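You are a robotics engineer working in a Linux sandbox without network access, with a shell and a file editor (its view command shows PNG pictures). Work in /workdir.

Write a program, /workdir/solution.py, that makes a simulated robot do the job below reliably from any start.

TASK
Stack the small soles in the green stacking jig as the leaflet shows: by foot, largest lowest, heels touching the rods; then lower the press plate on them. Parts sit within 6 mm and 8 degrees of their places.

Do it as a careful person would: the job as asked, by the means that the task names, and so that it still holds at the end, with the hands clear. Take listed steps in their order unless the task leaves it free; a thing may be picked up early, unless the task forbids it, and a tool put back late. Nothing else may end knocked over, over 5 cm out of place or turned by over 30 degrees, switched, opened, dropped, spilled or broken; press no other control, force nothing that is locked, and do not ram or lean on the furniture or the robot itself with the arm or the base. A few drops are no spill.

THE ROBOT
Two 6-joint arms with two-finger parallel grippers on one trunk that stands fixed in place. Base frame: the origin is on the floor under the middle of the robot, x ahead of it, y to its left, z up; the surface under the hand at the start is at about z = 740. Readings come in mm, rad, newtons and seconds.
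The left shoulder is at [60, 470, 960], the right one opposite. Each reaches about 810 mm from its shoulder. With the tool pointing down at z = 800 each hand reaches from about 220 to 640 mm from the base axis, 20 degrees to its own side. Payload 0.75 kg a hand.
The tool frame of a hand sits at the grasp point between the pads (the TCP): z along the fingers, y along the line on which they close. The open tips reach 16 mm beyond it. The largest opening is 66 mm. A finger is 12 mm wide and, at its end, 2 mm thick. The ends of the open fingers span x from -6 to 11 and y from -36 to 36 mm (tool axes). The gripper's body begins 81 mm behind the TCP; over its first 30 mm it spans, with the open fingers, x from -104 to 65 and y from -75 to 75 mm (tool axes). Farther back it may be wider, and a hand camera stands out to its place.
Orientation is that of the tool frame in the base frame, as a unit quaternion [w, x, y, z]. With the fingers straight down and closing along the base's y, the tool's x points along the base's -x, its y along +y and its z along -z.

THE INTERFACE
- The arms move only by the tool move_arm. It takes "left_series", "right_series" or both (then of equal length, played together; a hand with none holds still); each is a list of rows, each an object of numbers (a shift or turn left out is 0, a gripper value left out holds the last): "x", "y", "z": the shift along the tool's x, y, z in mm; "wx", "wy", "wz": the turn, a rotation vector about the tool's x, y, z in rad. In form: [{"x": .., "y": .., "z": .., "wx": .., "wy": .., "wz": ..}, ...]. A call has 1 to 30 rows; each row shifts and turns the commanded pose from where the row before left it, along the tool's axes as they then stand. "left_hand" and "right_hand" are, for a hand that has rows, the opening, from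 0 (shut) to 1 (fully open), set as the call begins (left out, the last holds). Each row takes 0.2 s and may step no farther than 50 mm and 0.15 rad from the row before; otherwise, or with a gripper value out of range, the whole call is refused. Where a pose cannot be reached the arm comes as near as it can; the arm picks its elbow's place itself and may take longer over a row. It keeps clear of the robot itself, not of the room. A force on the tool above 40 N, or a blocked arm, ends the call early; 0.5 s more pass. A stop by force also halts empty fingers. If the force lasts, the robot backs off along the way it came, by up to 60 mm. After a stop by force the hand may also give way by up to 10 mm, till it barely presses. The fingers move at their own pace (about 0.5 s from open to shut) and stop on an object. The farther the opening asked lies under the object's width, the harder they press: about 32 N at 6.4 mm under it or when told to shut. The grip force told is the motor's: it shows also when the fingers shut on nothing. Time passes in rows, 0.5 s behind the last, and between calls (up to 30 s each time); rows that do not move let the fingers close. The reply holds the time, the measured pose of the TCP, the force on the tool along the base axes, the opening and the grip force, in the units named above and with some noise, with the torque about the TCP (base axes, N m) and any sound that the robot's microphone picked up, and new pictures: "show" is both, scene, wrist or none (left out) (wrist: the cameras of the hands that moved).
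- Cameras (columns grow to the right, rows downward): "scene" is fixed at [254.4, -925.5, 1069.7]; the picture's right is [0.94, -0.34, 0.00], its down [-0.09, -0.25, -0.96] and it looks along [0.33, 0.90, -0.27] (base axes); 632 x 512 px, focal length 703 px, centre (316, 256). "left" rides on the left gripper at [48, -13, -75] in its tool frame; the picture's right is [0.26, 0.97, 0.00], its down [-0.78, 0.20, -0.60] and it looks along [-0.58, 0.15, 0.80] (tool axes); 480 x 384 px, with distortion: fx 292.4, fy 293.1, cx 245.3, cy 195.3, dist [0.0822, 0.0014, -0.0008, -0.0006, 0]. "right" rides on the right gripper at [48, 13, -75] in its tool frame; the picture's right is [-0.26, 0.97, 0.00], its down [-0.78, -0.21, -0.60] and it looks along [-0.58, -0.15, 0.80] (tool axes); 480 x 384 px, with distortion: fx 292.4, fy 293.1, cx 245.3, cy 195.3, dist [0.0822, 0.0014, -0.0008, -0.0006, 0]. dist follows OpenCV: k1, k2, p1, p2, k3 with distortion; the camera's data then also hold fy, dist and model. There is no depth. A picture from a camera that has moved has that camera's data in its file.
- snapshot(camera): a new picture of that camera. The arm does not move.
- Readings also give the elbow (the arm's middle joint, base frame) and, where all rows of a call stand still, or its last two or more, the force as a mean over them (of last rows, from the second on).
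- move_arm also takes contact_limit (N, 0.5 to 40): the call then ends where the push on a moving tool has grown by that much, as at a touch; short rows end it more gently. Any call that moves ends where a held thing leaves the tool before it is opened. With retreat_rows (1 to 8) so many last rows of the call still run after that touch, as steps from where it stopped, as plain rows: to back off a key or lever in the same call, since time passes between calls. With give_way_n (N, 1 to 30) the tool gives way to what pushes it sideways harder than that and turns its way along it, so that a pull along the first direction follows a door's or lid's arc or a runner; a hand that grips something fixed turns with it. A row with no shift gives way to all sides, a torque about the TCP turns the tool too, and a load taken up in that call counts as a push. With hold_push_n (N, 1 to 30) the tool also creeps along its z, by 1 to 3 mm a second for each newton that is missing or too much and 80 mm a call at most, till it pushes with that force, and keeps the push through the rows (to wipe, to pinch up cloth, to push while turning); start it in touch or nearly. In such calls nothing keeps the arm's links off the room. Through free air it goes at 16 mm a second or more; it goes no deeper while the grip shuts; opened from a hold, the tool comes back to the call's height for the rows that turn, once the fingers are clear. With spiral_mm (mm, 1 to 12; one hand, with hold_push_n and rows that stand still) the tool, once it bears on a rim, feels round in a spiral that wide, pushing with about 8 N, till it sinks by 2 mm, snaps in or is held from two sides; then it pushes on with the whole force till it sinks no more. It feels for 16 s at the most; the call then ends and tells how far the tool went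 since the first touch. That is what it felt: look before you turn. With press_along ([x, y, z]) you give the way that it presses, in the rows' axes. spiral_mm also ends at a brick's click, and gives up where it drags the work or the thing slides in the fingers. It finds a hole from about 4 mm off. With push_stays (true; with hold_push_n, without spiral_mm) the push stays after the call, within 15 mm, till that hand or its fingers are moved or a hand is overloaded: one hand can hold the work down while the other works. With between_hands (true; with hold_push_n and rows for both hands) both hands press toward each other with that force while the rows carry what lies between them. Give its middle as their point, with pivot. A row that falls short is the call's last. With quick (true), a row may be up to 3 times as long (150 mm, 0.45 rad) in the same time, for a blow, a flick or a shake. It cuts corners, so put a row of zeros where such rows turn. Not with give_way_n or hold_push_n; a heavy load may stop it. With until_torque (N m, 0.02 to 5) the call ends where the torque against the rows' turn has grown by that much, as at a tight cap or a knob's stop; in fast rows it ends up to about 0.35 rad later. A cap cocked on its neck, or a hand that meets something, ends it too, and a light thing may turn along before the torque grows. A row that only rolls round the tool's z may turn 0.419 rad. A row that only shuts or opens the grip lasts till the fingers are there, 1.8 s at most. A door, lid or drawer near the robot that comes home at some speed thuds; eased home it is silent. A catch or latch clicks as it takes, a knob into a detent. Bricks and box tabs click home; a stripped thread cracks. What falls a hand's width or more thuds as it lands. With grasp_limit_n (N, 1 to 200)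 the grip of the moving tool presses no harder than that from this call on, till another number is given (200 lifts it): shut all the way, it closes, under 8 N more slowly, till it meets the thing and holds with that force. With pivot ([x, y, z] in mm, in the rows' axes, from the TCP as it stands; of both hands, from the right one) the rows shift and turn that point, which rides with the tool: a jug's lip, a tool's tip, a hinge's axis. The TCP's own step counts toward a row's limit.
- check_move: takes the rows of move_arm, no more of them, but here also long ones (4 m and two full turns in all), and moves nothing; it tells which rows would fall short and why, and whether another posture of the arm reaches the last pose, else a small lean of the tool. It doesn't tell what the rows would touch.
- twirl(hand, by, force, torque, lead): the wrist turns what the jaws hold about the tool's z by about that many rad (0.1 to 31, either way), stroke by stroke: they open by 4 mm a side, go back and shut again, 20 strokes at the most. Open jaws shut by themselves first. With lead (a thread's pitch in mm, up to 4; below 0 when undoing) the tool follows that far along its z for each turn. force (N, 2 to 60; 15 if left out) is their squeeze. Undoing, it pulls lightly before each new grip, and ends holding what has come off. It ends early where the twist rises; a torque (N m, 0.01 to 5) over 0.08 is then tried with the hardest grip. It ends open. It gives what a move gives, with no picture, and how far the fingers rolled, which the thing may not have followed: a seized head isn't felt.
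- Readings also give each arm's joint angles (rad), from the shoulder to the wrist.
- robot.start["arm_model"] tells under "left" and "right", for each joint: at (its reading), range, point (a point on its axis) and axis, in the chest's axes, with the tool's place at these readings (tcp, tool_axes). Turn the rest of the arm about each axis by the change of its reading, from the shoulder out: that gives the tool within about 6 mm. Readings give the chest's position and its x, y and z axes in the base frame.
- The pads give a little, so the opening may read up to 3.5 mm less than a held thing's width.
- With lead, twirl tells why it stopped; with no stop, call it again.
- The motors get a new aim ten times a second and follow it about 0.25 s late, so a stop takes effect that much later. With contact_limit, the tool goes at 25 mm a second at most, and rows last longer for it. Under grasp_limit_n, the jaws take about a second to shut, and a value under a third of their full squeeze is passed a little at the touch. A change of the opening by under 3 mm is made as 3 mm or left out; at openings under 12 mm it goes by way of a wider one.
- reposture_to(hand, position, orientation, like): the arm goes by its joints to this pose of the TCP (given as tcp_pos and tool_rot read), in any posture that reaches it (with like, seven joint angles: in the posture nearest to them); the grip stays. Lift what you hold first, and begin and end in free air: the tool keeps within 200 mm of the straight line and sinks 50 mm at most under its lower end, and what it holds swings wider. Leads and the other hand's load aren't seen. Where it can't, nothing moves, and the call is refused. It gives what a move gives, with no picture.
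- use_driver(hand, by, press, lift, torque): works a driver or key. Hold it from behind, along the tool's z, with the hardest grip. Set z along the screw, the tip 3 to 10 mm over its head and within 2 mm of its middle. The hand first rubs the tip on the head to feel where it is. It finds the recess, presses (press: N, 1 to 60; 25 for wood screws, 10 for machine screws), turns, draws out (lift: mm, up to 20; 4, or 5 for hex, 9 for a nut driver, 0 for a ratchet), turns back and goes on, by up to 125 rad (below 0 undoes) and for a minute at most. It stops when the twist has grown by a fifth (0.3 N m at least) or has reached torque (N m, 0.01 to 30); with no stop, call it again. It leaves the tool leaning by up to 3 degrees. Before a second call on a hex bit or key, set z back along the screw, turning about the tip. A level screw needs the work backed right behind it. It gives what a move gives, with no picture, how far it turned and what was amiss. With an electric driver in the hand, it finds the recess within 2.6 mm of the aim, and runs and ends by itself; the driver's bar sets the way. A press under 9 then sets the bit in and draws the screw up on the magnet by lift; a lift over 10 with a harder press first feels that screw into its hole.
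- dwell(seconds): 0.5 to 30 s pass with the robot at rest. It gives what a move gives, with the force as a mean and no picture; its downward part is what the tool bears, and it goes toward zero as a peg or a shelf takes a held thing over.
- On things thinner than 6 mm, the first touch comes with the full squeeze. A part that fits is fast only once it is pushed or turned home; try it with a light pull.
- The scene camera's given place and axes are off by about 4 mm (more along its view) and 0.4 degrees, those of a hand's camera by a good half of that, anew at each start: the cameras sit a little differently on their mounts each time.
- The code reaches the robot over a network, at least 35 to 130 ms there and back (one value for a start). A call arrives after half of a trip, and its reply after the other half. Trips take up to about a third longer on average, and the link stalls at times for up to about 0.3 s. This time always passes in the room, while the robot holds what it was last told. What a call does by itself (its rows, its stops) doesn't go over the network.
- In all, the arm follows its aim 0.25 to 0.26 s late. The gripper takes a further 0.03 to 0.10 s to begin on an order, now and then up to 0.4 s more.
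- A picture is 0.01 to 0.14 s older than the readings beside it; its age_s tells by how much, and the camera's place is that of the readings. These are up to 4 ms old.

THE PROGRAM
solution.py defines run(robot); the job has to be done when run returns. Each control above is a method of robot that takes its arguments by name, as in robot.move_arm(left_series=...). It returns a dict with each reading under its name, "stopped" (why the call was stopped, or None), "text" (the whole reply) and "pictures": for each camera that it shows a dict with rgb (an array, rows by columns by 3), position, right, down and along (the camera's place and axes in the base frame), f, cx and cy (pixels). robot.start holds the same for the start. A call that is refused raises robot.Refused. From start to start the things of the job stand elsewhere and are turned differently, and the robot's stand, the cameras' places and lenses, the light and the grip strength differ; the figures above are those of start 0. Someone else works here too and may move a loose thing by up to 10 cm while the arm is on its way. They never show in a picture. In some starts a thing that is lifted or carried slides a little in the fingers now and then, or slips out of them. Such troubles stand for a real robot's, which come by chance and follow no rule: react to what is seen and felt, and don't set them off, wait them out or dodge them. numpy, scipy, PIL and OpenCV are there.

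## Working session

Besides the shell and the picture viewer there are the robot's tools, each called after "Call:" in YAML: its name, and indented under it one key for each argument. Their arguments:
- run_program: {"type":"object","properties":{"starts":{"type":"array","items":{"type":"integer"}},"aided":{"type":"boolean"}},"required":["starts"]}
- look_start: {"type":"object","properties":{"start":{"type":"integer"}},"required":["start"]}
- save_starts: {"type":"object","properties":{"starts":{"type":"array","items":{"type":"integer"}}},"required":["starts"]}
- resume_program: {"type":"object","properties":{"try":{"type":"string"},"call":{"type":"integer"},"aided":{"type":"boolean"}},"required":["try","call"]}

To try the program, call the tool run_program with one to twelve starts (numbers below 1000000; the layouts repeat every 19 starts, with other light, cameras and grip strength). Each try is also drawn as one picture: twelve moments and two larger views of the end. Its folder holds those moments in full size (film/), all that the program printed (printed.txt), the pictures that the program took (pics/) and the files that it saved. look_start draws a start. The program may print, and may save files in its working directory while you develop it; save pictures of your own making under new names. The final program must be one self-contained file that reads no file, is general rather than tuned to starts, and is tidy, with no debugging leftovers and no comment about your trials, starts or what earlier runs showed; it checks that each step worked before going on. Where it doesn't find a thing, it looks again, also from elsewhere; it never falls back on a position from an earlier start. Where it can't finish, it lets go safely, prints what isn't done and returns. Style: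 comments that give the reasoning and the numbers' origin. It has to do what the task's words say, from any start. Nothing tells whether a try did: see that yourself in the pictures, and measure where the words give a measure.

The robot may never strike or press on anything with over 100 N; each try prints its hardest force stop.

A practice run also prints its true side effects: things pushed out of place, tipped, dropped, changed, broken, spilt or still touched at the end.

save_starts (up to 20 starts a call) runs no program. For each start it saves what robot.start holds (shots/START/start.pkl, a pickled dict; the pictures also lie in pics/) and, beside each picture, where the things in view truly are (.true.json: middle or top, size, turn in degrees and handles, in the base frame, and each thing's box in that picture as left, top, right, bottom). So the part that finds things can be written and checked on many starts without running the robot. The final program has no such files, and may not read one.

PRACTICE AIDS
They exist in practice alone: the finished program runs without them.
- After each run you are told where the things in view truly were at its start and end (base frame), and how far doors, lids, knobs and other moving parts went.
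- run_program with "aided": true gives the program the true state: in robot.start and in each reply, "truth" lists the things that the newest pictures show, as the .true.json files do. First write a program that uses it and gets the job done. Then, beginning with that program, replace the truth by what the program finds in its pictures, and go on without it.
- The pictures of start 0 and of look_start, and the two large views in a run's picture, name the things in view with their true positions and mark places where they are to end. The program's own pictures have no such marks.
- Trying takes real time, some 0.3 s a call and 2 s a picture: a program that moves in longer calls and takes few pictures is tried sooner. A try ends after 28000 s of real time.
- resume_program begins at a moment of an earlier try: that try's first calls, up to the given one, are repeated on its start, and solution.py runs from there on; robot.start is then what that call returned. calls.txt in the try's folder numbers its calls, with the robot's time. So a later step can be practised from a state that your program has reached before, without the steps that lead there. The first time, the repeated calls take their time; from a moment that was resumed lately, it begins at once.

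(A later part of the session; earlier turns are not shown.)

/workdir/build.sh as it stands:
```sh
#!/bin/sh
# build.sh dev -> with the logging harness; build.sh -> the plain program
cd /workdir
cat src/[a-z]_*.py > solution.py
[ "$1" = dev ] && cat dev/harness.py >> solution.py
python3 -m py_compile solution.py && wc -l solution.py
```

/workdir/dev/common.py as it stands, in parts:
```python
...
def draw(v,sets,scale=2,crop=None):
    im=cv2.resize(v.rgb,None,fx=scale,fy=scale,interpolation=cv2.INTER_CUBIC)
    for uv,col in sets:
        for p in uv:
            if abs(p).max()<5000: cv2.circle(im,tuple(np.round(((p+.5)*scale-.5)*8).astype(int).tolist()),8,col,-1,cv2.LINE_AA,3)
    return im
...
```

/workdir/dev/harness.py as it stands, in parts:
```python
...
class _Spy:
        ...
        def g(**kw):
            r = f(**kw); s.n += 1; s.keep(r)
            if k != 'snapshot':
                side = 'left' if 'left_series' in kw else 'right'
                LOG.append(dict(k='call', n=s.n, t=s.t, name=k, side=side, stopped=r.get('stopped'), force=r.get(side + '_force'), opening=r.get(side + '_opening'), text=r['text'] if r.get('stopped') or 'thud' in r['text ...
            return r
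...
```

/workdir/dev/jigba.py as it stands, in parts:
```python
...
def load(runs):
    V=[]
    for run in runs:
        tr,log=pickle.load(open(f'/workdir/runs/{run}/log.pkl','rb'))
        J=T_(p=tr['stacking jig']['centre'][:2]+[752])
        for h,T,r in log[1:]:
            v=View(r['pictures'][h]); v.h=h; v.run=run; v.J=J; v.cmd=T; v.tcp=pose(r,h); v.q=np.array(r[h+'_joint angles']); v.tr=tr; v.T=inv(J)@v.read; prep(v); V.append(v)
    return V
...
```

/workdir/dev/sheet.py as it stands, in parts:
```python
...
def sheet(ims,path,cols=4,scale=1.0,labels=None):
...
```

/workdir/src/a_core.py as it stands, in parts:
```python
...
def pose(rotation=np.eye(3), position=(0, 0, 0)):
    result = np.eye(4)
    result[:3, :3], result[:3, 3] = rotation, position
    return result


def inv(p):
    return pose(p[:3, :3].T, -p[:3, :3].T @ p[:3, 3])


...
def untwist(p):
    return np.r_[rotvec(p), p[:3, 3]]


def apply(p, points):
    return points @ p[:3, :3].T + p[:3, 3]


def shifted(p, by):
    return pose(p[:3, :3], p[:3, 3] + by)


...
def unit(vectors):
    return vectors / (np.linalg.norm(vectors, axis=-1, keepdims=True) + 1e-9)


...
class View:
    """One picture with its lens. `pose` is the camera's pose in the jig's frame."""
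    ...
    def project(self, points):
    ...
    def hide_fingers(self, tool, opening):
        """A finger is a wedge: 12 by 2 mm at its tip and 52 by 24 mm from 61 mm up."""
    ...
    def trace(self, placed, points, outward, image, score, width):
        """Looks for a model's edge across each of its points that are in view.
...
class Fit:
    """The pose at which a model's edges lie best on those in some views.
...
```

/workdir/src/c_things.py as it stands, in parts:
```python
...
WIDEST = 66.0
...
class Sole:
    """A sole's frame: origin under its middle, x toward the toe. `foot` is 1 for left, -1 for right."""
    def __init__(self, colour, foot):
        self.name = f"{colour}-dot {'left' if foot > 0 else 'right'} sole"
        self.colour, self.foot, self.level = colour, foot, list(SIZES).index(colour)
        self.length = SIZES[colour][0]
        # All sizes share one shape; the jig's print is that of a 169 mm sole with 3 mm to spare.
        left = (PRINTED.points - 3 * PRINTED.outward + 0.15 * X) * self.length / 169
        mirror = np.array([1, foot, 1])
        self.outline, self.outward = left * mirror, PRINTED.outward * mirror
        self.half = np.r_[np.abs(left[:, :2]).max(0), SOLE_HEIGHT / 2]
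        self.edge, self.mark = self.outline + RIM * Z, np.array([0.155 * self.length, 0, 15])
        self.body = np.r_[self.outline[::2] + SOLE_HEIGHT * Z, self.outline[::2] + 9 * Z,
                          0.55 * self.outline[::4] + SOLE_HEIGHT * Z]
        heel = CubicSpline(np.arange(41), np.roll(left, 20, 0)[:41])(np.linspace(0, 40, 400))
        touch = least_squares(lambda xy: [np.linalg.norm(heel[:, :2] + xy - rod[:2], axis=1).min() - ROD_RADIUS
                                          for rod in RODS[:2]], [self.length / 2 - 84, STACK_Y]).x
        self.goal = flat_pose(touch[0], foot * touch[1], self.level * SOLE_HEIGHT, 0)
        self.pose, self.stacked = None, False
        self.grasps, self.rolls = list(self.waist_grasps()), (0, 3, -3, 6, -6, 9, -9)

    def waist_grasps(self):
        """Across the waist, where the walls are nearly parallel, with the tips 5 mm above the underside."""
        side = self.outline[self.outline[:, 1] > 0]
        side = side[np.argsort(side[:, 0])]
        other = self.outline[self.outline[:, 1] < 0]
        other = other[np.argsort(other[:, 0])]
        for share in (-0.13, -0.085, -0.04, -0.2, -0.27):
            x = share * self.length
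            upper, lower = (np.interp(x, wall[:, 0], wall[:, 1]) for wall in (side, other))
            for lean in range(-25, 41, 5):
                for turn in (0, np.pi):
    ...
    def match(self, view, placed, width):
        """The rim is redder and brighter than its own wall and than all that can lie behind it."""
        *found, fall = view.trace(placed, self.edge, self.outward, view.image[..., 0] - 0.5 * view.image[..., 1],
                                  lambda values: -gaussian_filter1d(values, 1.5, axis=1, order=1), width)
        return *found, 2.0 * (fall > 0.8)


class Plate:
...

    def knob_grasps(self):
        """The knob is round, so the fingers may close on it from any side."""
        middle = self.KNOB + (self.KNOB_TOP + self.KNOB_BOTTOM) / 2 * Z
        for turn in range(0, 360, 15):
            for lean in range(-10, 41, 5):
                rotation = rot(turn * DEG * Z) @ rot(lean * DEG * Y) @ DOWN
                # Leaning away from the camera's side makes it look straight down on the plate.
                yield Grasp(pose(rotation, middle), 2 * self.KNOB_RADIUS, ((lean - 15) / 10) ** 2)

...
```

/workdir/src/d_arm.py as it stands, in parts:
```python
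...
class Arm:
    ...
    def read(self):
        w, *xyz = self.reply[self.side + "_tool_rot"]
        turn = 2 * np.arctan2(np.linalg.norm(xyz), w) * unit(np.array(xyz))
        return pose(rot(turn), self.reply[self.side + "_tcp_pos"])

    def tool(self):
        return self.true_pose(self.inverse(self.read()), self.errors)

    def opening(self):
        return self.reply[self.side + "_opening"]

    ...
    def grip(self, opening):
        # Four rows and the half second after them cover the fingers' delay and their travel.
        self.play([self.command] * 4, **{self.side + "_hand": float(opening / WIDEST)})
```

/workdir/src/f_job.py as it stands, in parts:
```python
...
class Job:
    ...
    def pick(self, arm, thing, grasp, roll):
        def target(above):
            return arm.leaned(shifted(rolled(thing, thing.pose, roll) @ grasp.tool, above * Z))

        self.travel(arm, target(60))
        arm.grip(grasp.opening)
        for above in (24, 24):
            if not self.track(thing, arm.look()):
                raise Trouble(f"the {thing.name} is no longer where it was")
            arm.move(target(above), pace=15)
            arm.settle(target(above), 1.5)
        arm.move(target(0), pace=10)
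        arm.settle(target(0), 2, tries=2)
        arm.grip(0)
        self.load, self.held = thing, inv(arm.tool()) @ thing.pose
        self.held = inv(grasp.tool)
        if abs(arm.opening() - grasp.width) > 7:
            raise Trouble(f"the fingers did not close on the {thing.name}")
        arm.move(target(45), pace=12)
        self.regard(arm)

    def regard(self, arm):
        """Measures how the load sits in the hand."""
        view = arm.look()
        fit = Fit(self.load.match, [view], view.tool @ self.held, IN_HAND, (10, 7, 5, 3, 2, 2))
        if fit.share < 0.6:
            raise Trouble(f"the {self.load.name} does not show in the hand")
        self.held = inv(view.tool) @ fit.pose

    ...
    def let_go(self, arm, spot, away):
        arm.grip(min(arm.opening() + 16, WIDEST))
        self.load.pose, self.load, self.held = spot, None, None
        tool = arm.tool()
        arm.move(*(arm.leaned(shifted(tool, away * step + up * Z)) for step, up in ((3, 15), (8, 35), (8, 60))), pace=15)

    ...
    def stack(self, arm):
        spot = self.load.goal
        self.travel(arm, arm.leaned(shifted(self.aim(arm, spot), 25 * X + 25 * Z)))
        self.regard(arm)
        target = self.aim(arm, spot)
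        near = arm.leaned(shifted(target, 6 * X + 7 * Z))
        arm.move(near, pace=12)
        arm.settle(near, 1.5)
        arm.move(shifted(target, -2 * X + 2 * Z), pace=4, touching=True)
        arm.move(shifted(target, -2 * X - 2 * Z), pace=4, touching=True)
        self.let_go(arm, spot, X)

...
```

View /workdir/runs/012_start8/film.png

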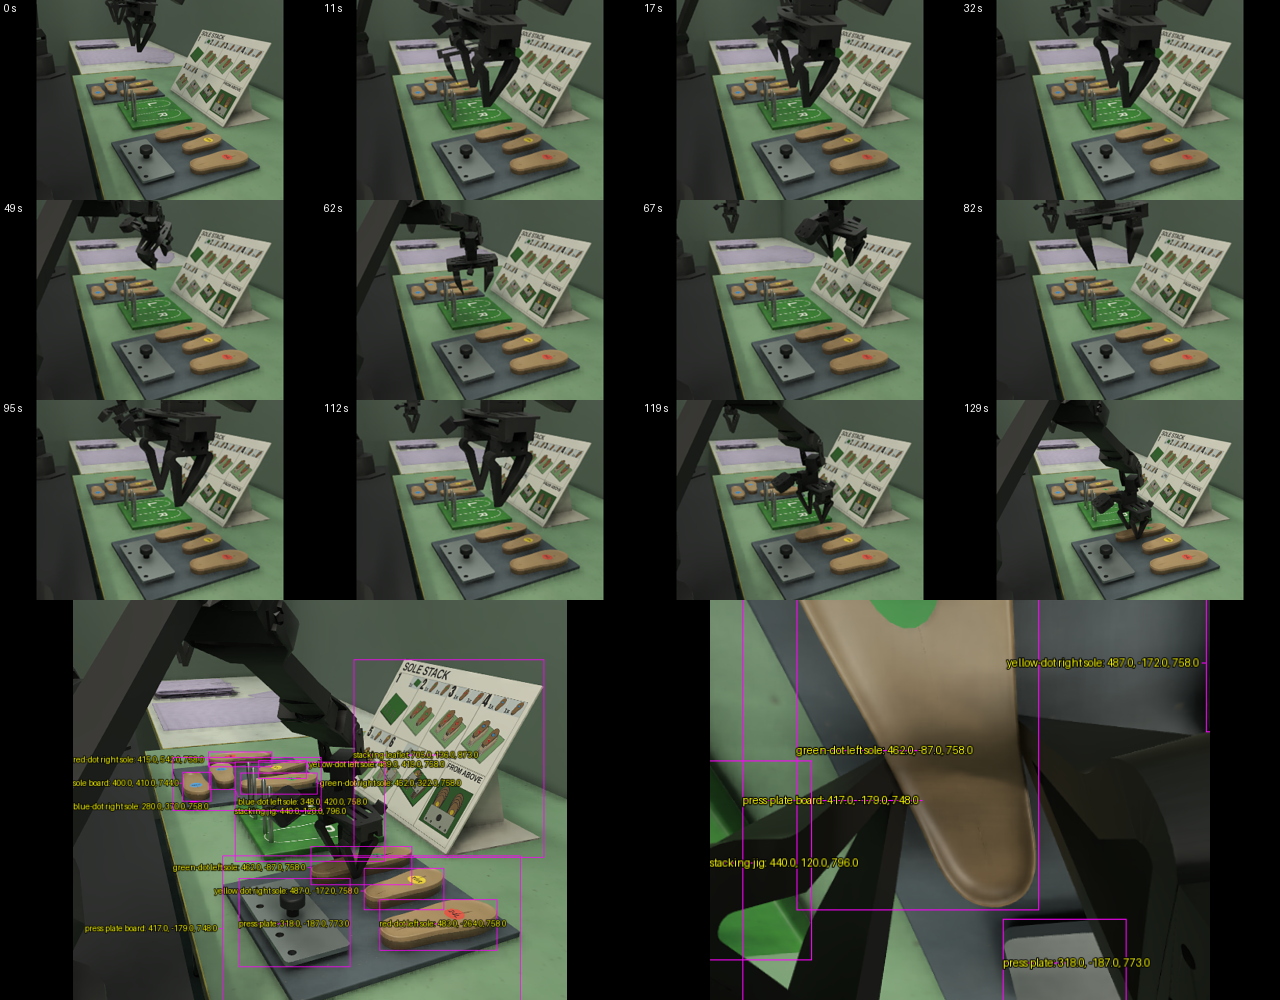

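```bash
cd /workdir && cat > /tmp/a.py <<'EOF'
exec(open('/workdir/dev/common.py').read())
L=pickle.load(open('runs/012_start8/log.pkl','rb'))
for e in L['log']:
    if e['k']=='call' and e['n']>50: print(e)
s=Sole('green',1); print([round(g.width,1) for g in s.grasps[::28]])
EOF
python3 /tmp/a.py
```

```text
{'k': 'call', 'n': 51, 't': 118.8, 'name': 'move_arm', 'side': 'right', 'stopped': None, 'force': [-0.1, -0.3, 1.2], 'opening': 65.9, 'text': None}
{'k': 'call', 'n': 52, 't': 119.6, 'name': 'move_arm', 'side': 'right', 'stopped': None, 'force': [-0.7, -1.2, 0.8], 'opening': 65.9, 'text': None}
{'k': 'call', 'n': 53, 't': 121.0, 'name': 'move_arm', 'side': 'right', 'stopped': None, 'force': [-0.7, -0.7, 0.7], 'opening': 65.9, 'text': None}
{'k': 'call', 'n': 55, 't': 122.4, 'name': 'move_arm', 'side': 'right', 'stopped': None, 'force': [-0.2, -0.7, 0.8], 'opening': 65.9, 'text': None}
{'k': 'call', 'n': 56, 't': 123.4, 'name': 'move_arm', 'side': 'right', 'stopped': None, 'force': [1.0, 1.6, -1.0], 'opening': 65.9, 'text': None}
{'k': 'call', 'n': 58, 't': 124.5, 'name': 'move_arm', 'side': 'right', 'stopped': None, 'force': [-1.2, -0.9, -0.8], 'opening': 65.9, 'text': None}
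{'k': 'call', 'n': 59, 't': 125.5, 'name': 'move_arm', 'side': 'right', 'stopped': None, 'force': [1.9, 3.9, -1.1], 'opening': 65.9, 'text': None}
{'k': 'call', 'n': 60, 't': 126.9, 'name': 'move_arm', 'side': 'right', 'stopped': None, 'force': [0.6, 0.6, 1.5], 'opening': 65.9, 'text': None}
{'k': 'call', 'n': 61, 't': 127.9, 'name': 'move_arm', 'side': 'right', 'stopped': None, 'force': [-1.2, -1.5, 2.3], 'opening': 65.9, 'text': None}
{'k': 'call', 'n': 62, 't': 129.5, 'name': 'move_arm', 'side': 'right', 'stopped': None, 'force': [0.6, 0.2, 5.6], 'opening': 38.1, 'text': None}
[np.float64(52.4), np.float64(53.6), np.float64(55.3), np.float64(51.4), np.float64(50.2)]
```

```bash
cd /workdir && ls runs/012_start8/film runs/012_start8/pics | head -40; cat > solution.py <<'EOF'
import pickle
def run(robot):
    out=[]
    def look(tag):
        p=robot.snapshot(camera='right')['pictures']['right']; out.append((tag,p))
    look('open')
    for o in (58,54,50,46,42,0):
        r=robot.move_arm(right_series=[{}]*6,right_hand=o/66)
        print(o,r['right_opening'],r['right_grip_force'],r['right_force'],r['right_tcp_pos']); look(str(o))
    r=robot.move_arm(right_series=[{'z':-10}]*5+[{}]*2); print(r['text']); look('up')
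    r=robot.dwell(seconds=5); print(r['right_opening'],r['right_grip_force']); look('later')
    pickle.dump(out,open('o.pkl','wb'))
EOF
```

```text
runs/012_start8/film:
00_0s.png
01_11s.png
02_17s.png
03_32s.png
04_49s.png
05_62s.png
06_67s.png
07_82s.png
08_95s.png
09_112s.png
10_119s.png
11_129s.png

runs/012_start8/pics:
000_left.json
000_left.png
000_right.json
000_right.png
000_scene.json
000_scene.png
004_left.json
004_left.png
006_left.json
006_left.png
009_left.json
009_left.png
011_left.json
011_left.png
014_left.json
014_left.png
018_left.json
018_left.png
024_right.json
024_right.png
026_right.json
026_right.png
030_right.json
030_right.png
033_right.json
```

Call:
resume_program:
  try: "012_start8"
  call: 61
  aided: true

```text
start 8: the program ran to its end; ended at 146 s after 17 calls; force stops 0; side effects: stack l26 is still touched; picture: runs/013_start8/film.png
truly, at the start (base frame, mm): red-dot right sole middle [415.0, 542.0, 758.0], turned 86.0 degrees; yellow-dot left sole middle [489.0, 419.0, 758.0], turned 111.0 degrees; green-dot right sole middle [452.0, 322.0, 758.0], turned -92.0 degrees; blue-dot left sole middle [348.0, 420.0, 758.0], turned -4.0 degrees; green-dot left sole middle [462.0, -87.0, 758.0], turned -83.0 degrees; yellow-dot right sole middle [487.0, -172.0, 758.0], turned -80.0 degrees; red-dot left sole middle [483.0, -264.0, 758.0], turned -88.0 degrees; blue-dot right sole middle [280.0, 370.0, 758.0], turned 179.0 degrees; press plate middle [318.0, -187.0, 773.0], turned -85.0 degrees; press plate board middle [417.0, -179.0, 748.0], turned -85.0 degrees; stacking jig middle [440.0, 120.0, 796.0], turned -90.0 degrees; sole board middle [400.0, 410.0, 744.0], turned -90.0 degrees; stacking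 leaflet middle [705.0, 136.0, 873.0], turned -88.0 degrees
truly, at the end (base frame, mm): red-dot right sole middle [415.0, 542.0, 758.0], turned 86.0 degrees; yellow-dot left sole middle [489.0, 419.0, 758.0], turned 111.0 degrees; green-dot right sole middle [452.0, 322.0, 758.0], turned -92.0 degrees; blue-dot left sole middle [348.0, 420.0, 758.0], turned -4.0 degrees; green-dot left sole middle [455.0, -87.0, 797.0], turned -82.0 degrees; yellow-dot right sole middle [487.0, -172.0, 758.0], turned -80.0 degrees; red-dot left sole middle [483.0, -264.0, 758.0], turned -88.0 degrees; blue-dot right sole middle [280.0, 370.0, 758.0], turned 179.0 degrees; press plate middle [318.0, -187.0, 773.0], turned -85.0 degrees; press plate board middle [417.0, -179.0, 748.0], turned -85.0 degrees; stacking jig middle [440.0, 120.0, 796.0], turned -90.0 degrees; sole board middle [400.0, 410.0, 744.0], turned -90.0 degrees; stacking leaflet middle [705.0, 136.0, 873.0], turned -88.0 degrees
58 58.1 0.6 [1.7, 1.7, 5.2] [438.8, -90.7, 764.0]
54 54.0 0.0 [-0.3, 0.5, 2.1] [438.3, -90.2, 764.0]
50 51.2 0.5 [1.7, 2.0, 2.8] [437.7, -89.8, 763.9]
46 45.4 3.0 [-1.9, -1.7, 0.6] [437.8, -90.3, 764.4]
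42 42.3 1.0 [0.6, 0.1, 0.3] [437.9, -90.2, 764.4]
0 35.1 31.2 [-1.4, -1.4, 0.3] [437.6, -90.7, 764.7]
time_s: 139.8
left_tcp_pos: [283.4, 410.2, 1021.2]
left_tool_rot: [-0.017, -0.011, 0.999, -0.044]
left_force: [0.0, -0.4, 0.5]
left_mean force: [0.2, 0.03, 0.27]
left_ft_torque: [0.04, 0.09, -0.07]
left_opening: 65.9
left_grip_force: 0.1
left_joint angles: [0.182, -0.405, 0.0, 2.107, 0.094, 1.459, 0.19]
left_elbow: [-2.0, 480.9, 1259.1]
right_tcp_pos: [431.3, -92.3, 801.6]
right_tool_rot: [0.035, 0.993, 0.105, 0.043]
right_force: [1.8, 1.4, -2.9]
right_mean force: [1.53, 1.67, -2.74]
right_ft_torque: [0.07, -0.09, 0.03]
right_opening: 35.1
right_grip_force: 30.6
right_joint angles: [0.836, 0.787, 0.0, 1.229, -0.122, 1.11, -2.463]
right_elbow: [231.1, -281.0, 1128.8]
right joints allow a turn about the tool's z of: [5.411, -0.524]
chest position: [0.0, -0.1, 960.0]
chest axes: [[1.0, 0.0, 0.0], [0.0, 1.0, 0.0], [0.0, 0.0, 1.0]]
35.1 31.4
```

```bash
cd /workdir && cat > /tmp/a.py <<'EOF'
exec(open('/workdir/dev/common.py').read())
o=pickle.load(open('runs/013_start8/o.pkl','rb'))
sheet([np.clip(np.asarray(p['rgb'])*1.6,0,255).astype(np.uint8) for t,p in o],'v/a.png',cols=3,labels=[t for t,p in o])
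EOF
python3 /tmp/a.py
```

```text
(no output)
```

View /workdir/v/a.png

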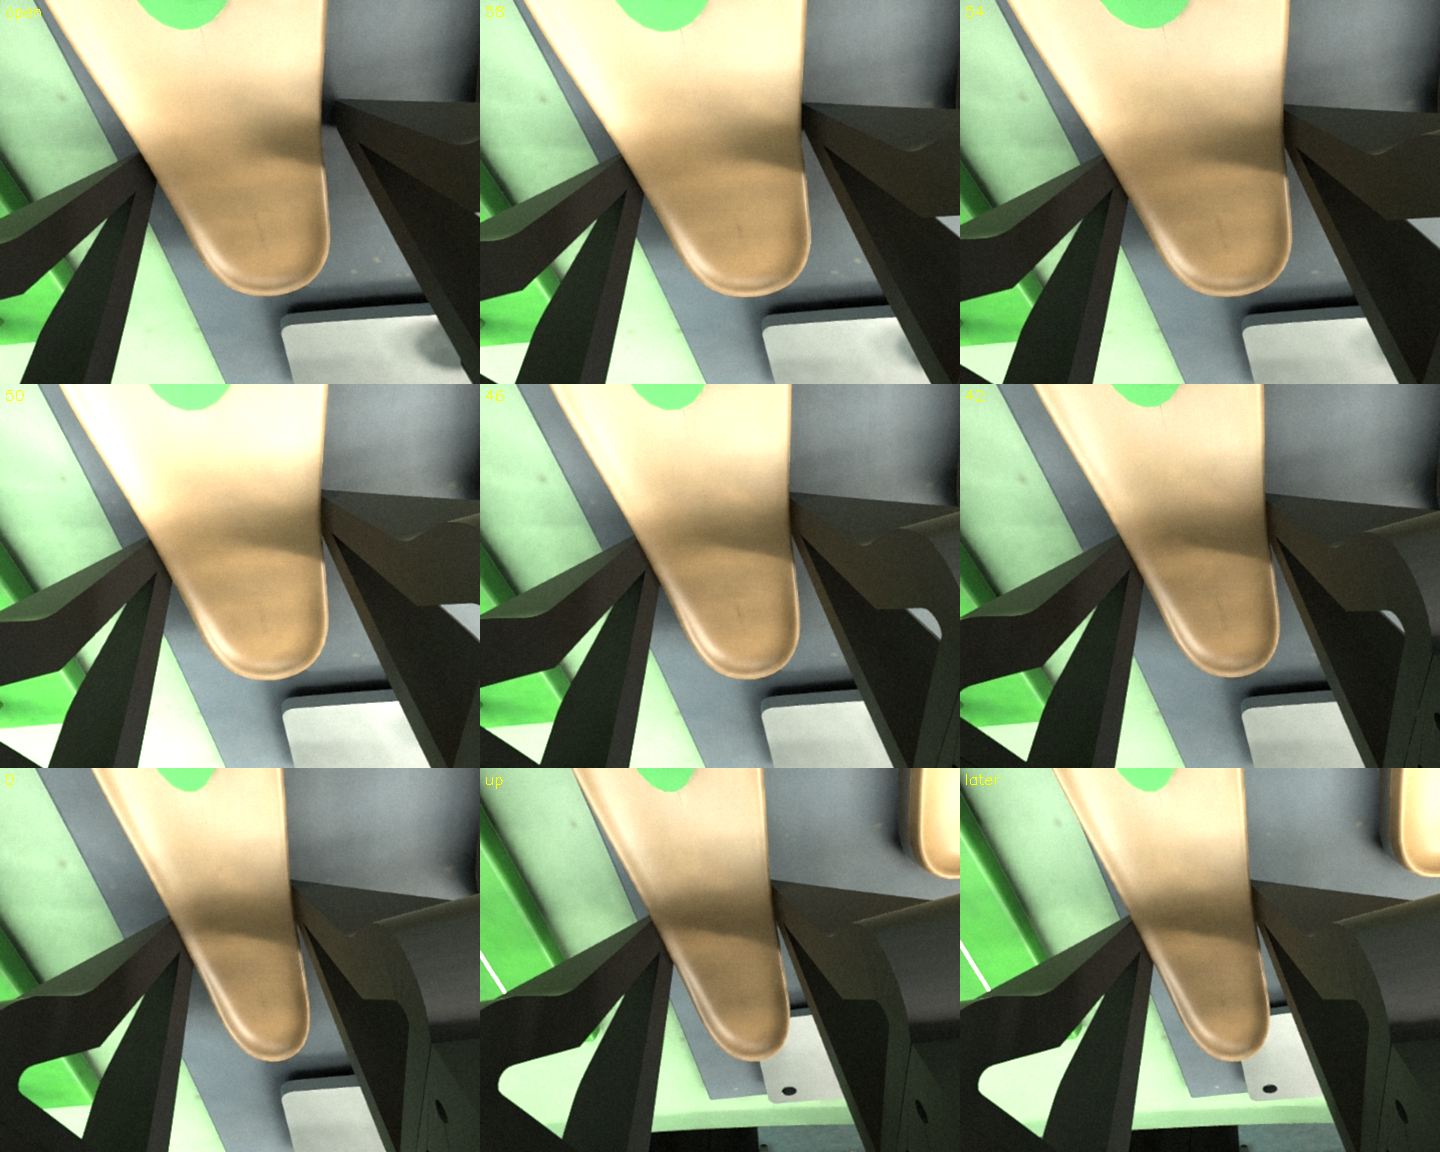

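```bash
cd /workdir && cat > /tmp/a.py <<'EOF'
exec(open('/workdir/dev/common.py').read())
o=pickle.load(open('runs/013_start8/o.pkl','rb')); L=pickle.load(open('runs/012_start8/log.pkl','rb'))
lv=L['views'][-1]; corr=lv['pose']@inv(lv['read']); mount=lv['mount']
P=[e for e in L['log'] if e['k']=='fit'][-1]['pose']
ops=[65.9,58.1,54,51.2,45.4,42.3,35.1,35.1,35.1]; ims=[]; held=None
for (tag,p),op in zip(o,ops):
    v=View(p); v.pose=corr@v.read; tool=v.pose@inv(mount); v.hide_fingers(tool,op)
    if held is None: held=inv(tool)@P
    res=[]
    for sc in np.arange(.6,1.03,.02):
        s=Sole('green',1); s.edge=s.edge*[1,sc,1]; s.outward=unit(s.outward*[sc,1,1])
        f=Fit(s.match,[v],tool@held,(0.01,0.01,0.05,2,3,.3),(10,7,5,3,2,2)); res.append((f.score,sc,f,s))
    sc0,sc,f,s=max(res,key=lambda r:r[0])
    print(tag,op,'scale %.2f -> %.1f'%(sc,sc*52.4),f.count,'%.2f %.1f'%(f.share,f.score),np.round(untwist(inv(tool@held)@f.pose)*([57.3]*3+[1]*3),1),[int(r[0]) for r in res])
    ims.append(draw(v,[(v.project(apply(f.pose,s.edge)),(255,0,0))],1))
sheet(ims,'v/a.png',cols=3)
EOF
python3 /tmp/a.py
```

```text
open 65.9 scale 1.00 -> 52.4 65 1.00 54.7 [ 0.1  0.1  0.3 -1.2  2.5  0.1] [12, 16, 16, 17, 19, 20, 19, 21, 22, 22, 22, 24, 23, 25, 25, 27, 26, 17, 22, 35, 54, 40]
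58 58.1 scale 1.00 -> 52.4 58 1.00 50.8 [ 0.2  0.2  0.5 -1.7  2.6  0.2] [10, 15, 16, 18, 18, 18, 18, 20, 21, 21, 20, 21, 21, 23, 23, 24, 24, 18, 22, 32, 50, 35]
54 54 scale 1.00 -> 52.4 52 1.00 44.2 [ 0.2  0.3  0.3 -1.4  2.   0.2] [11, 9, 8, 14, 14, 15, 15, 14, 15, 17, 15, 17, 18, 19, 17, 19, 20, 26, 26, 27, 44, 36]
50 51.2 scale 0.96 -> 50.3 51 1.00 43.3 [ 0.   0.2 -0.6 -1.3  1.3 -0. ] [11, 13, 15, 15, 15, 14, 16, 16, 16, 17, 17, 19, 18, 18, 25, 25, 25, 30, 43, 27, 20, 22]
46 45.4 scale 0.86 -> 45.1 51 1.00 43.4 [ 0.2 -0.  -0.5 -1.   2.   0.1] [13, 14, 15, 16, 16, 18, 18, 15, 17, 20, 27, 27, 29, 43, 28, 19, 20, 21, 20, 20, 20, 20]
42 42.3 scale 0.82 -> 43.0 47 1.00 42.4 [-0.   0.1  0.6 -0.1  2.1  0. ] [11, 11, 11, 11, 12, 13, 11, 13, 27, 27, 28, 42, 30, 25, 23, 23, 22, 22, 21, 22, 21, 22]
0 35.1 scale 0.68 -> 35.6 46 1.00 42.2 [ 0.   0.1  0.8 -0.3  2.5  0. ] [12, 27, 27, 28, 42, 31, 25, 24, 24, 23, 23, 24, 23, 23, 22, 20, 20, 21, 20, 18, 18, 18]
up 35.1 scale 0.68 -> 35.6 42 0.95 35.7 [-0.   0.1  0.9 -0.5  2.5  0. ] [12, 26, 25, 27, 35, 32, 26, 24, 23, 22, 22, 21, 21, 20, 20, 19, 19, 19, 19, 19, 20, 19]
later 35.1 scale 0.68 -> 35.6 43 0.98 35.9 [-0.   0.1  0.9 -0.5  2.4  0. ] [14, 26, 25, 26, 35, 31, 25, 23, 22, 21, 21, 20, 20, 20, 19, 19, 18, 19, 19, 19, 19, 18]
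```

```bash
cd /workdir && python3 - <<'EOF'
import re
p='src/c_things.py'; s=open(p).read()
s=s.replace('''        self.pose, self.stacked = None, False
        self.grasps, self.rolls = list(self.waist_grasps()), (0, 3, -3, 6, -6, 9, -9)

    def waist_grasps(self):
        """Across the waist, where the walls are nearly parallel, with the tips 5 mm above the underside."""
        side = self.outline[self.outline[:, 1] > 0]
        side = side[np.argsort(side[:, 0])]
        other = self.outline[self.outline[:, 1] < 0]
        other = other[np.argsort(other[:, 0])]
        for share in (-0.13, -0.085, -0.04, -0.2, -0.27):
            x = share * self.length
            upper, lower = (np.interp(x, wall[:, 0], wall[:, 1]) for wall in (side, other))
''','''        self.pose, self.stacked, self.squash = None, False, 1.0
        self.grasps, self.rolls = list(self.waist_grasps()), (0, 3, -3, 6, -6, 9, -9)

    def walls(self, x):
        """The y of the left and of the right wall at that x."""
        sides = (self.outline[sign * self.outline[:, 1] > 0] for sign in (1, -1))
        return [np.interp(x, *side[np.argsort(side[:, 0]), :2].T) for side in sides]

    def pinch(self, held, opening):
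        """Whether that opening fits a hold. The soft rubber narrows evenly, by about a third."""
        upper, lower = self.walls(apply(inv(held), 8 * Z)[0])
        self.squash = (opening + 0.5) / (upper - lower)
        return 0.55 < self.squash < 1.05

    def waist_grasps(self):
        """Across the waist, where the walls are nearly parallel, with the tips 5 mm above the underside."""
        for share in (-0.13, -0.085, -0.04, -0.2, -0.27):
            x = share * self.length
            upper, lower = self.walls(x)
''')
s=s.replace('''        *found, fall = view.trace(placed, self.edge, self.outward, view.image[..., 0] - 0.5 * view.image[..., 1],
''','''        edge, outward = self.edge * (1, self.squash, 1), unit(self.outward * (self.squash, 1, 1))
        *found, fall = view.trace(placed, edge, outward, view.image[..., 0] - 0.5 * view.image[..., 1],
''')
s=s.replace('''    def knob_grasps(self):''','''    def pinch(self, _, opening):
        return abs(opening - 2 * self.KNOB_RADIUS) < 6

    def knob_grasps(self):''')
open(p,'w').write(s)
p='src/f_job.py'; s=open(p).read()
s=s.replace('''        self.load, self.held = thing, inv(arm.tool()) @ thing.pose
        self.held = inv(grasp.tool)
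        if abs(arm.opening() - grasp.width) > 7:
''','''        self.load, self.held, self.release = thing, inv(grasp.tool), grasp.opening
        if not thing.pinch(self.held, arm.opening()):
''')
s=s.replace('''        view = arm.look()
        fit = Fit(self.load.match''','''        view = arm.look()
        self.load.pinch(self.held, arm.opening())
        fit = Fit(self.load.match''')
s=s.replace('''        arm.grip(min(arm.opening() + 16, WIDEST))
        self.load.pose, self.load, self.held = spot, None, None
''','''        arm.grip(self.release)
        self.load.pose, self.load.squash, self.load, self.held = spot, 1.0, None, None
''')
s=s.replace("shifted(target, -2 * X + 2 * Z)","shifted(target, -1 * X + 2 * Z)").replace("shifted(target, -2 * X - 2 * Z)","shifted(target, -1 * X - 2 * Z)")
open(p,'w').write(s)
p='src/d_arm.py'; s=open(p).read()
s=s.replace("# Four rows and","# Six rows and").replace("[self.command] * 4","[self.command] * 6")
open(p,'w').write(s)
EOF
./build.sh dev
```

```text
1218 solution.py
```

Call:
run_program:
  starts: [8]
  aided: true

```text
start 8: the program ran to its end; ended at 1120 s after 797 calls; force stops 0; side effects: none; picture: runs/014_start8/film.png
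truly, at the start (base frame, mm): red-dot right sole middle [415.0, 542.0, 758.0], turned 86.0 degrees; yellow-dot left sole middle [489.0, 419.0, 758.0], turned 111.0 degrees; green-dot right sole middle [452.0, 322.0, 758.0], turned -92.0 degrees; blue-dot left sole middle [348.0, 420.0, 758.0], turned -4.0 degrees; green-dot left sole middle [462.0, -87.0, 758.0], turned -83.0 degrees; yellow-dot right sole middle [487.0, -172.0, 758.0], turned -80.0 degrees; red-dot left sole middle [483.0, -264.0, 758.0], turned -88.0 degrees; blue-dot right sole middle [280.0, 370.0, 758.0], turned 179.0 degrees; press plate middle [318.0, -187.0, 773.0], turned -85.0 degrees; press plate board middle [417.0, -179.0, 748.0], turned -85.0 degrees; stacking jig middle [440.0, 120.0, 796.0], turned -90.0 degrees; sole board middle [400.0, 410.0, 744.0], turned -90.0 degrees; stacking leaflet middle [705.0, 136.0, 873.0], turned -88.0 degrees
truly, at the end (base frame, mm): red-dot right sole middle [448.0, 66.0, 782.0], turned -96.0 degrees; yellow-dot left sole middle [489.0, 419.0, 758.0], turned 111.0 degrees; green-dot right sole middle [438.0, 69.0, 763.0], turned -88.0 degrees; blue-dot left sole middle [348.0, 420.0, 758.0], turned -4.0 degrees; green-dot left sole middle [439.0, 173.0, 763.0], turned -90.0 degrees; yellow-dot right sole middle [487.0, -172.0, 758.0], turned -80.0 degrees; red-dot left sole middle [433.0, 174.0, 782.0], turned -90.0 degrees; blue-dot right sole middle [280.0, 370.0, 758.0], turned 179.0 degrees; press plate middle [318.0, -187.0, 773.0], turned -85.0 degrees; stacking jig middle [440.0, 120.0, 796.0], turned -90.0 degrees; press plate board middle [417.0, -179.0, 748.0], turned -85.0 degrees; stacking leaflet middle [705.0, 136.0, 873.0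], turned -88.0 degrees; sole board middle [400.0, 410.0, 744.0], turned -90.0 degrees
Traceback (most recent call last):
  File "solution.py", line 1215, in run
    try: _run(SPY)
         ~~~~^^^^^
  File "solution.py", line 1154, in run
    Job(robot).work()
    ~~~~~~~~~~~~~~~^^
  File "solution.py", line 1148, in work
    self.advance(todo[0])
    ~~~~~~~~~~~~^^^^^^^^^
  File "solution.py", line 1131, in advance
    self.pick(arm, thing, grasp, roll)
    ~~~~~~~~~^^^^^^^^^^^^^^^^^^^^^^^^^
  File "solution.py", line 1049, in pick
    raise Trouble(f"the {thing.name} is no longer where it was")
<run_path>.Trouble: the red-dot right sole is no longer where it was

calls 797 sim 1120 real 554
```

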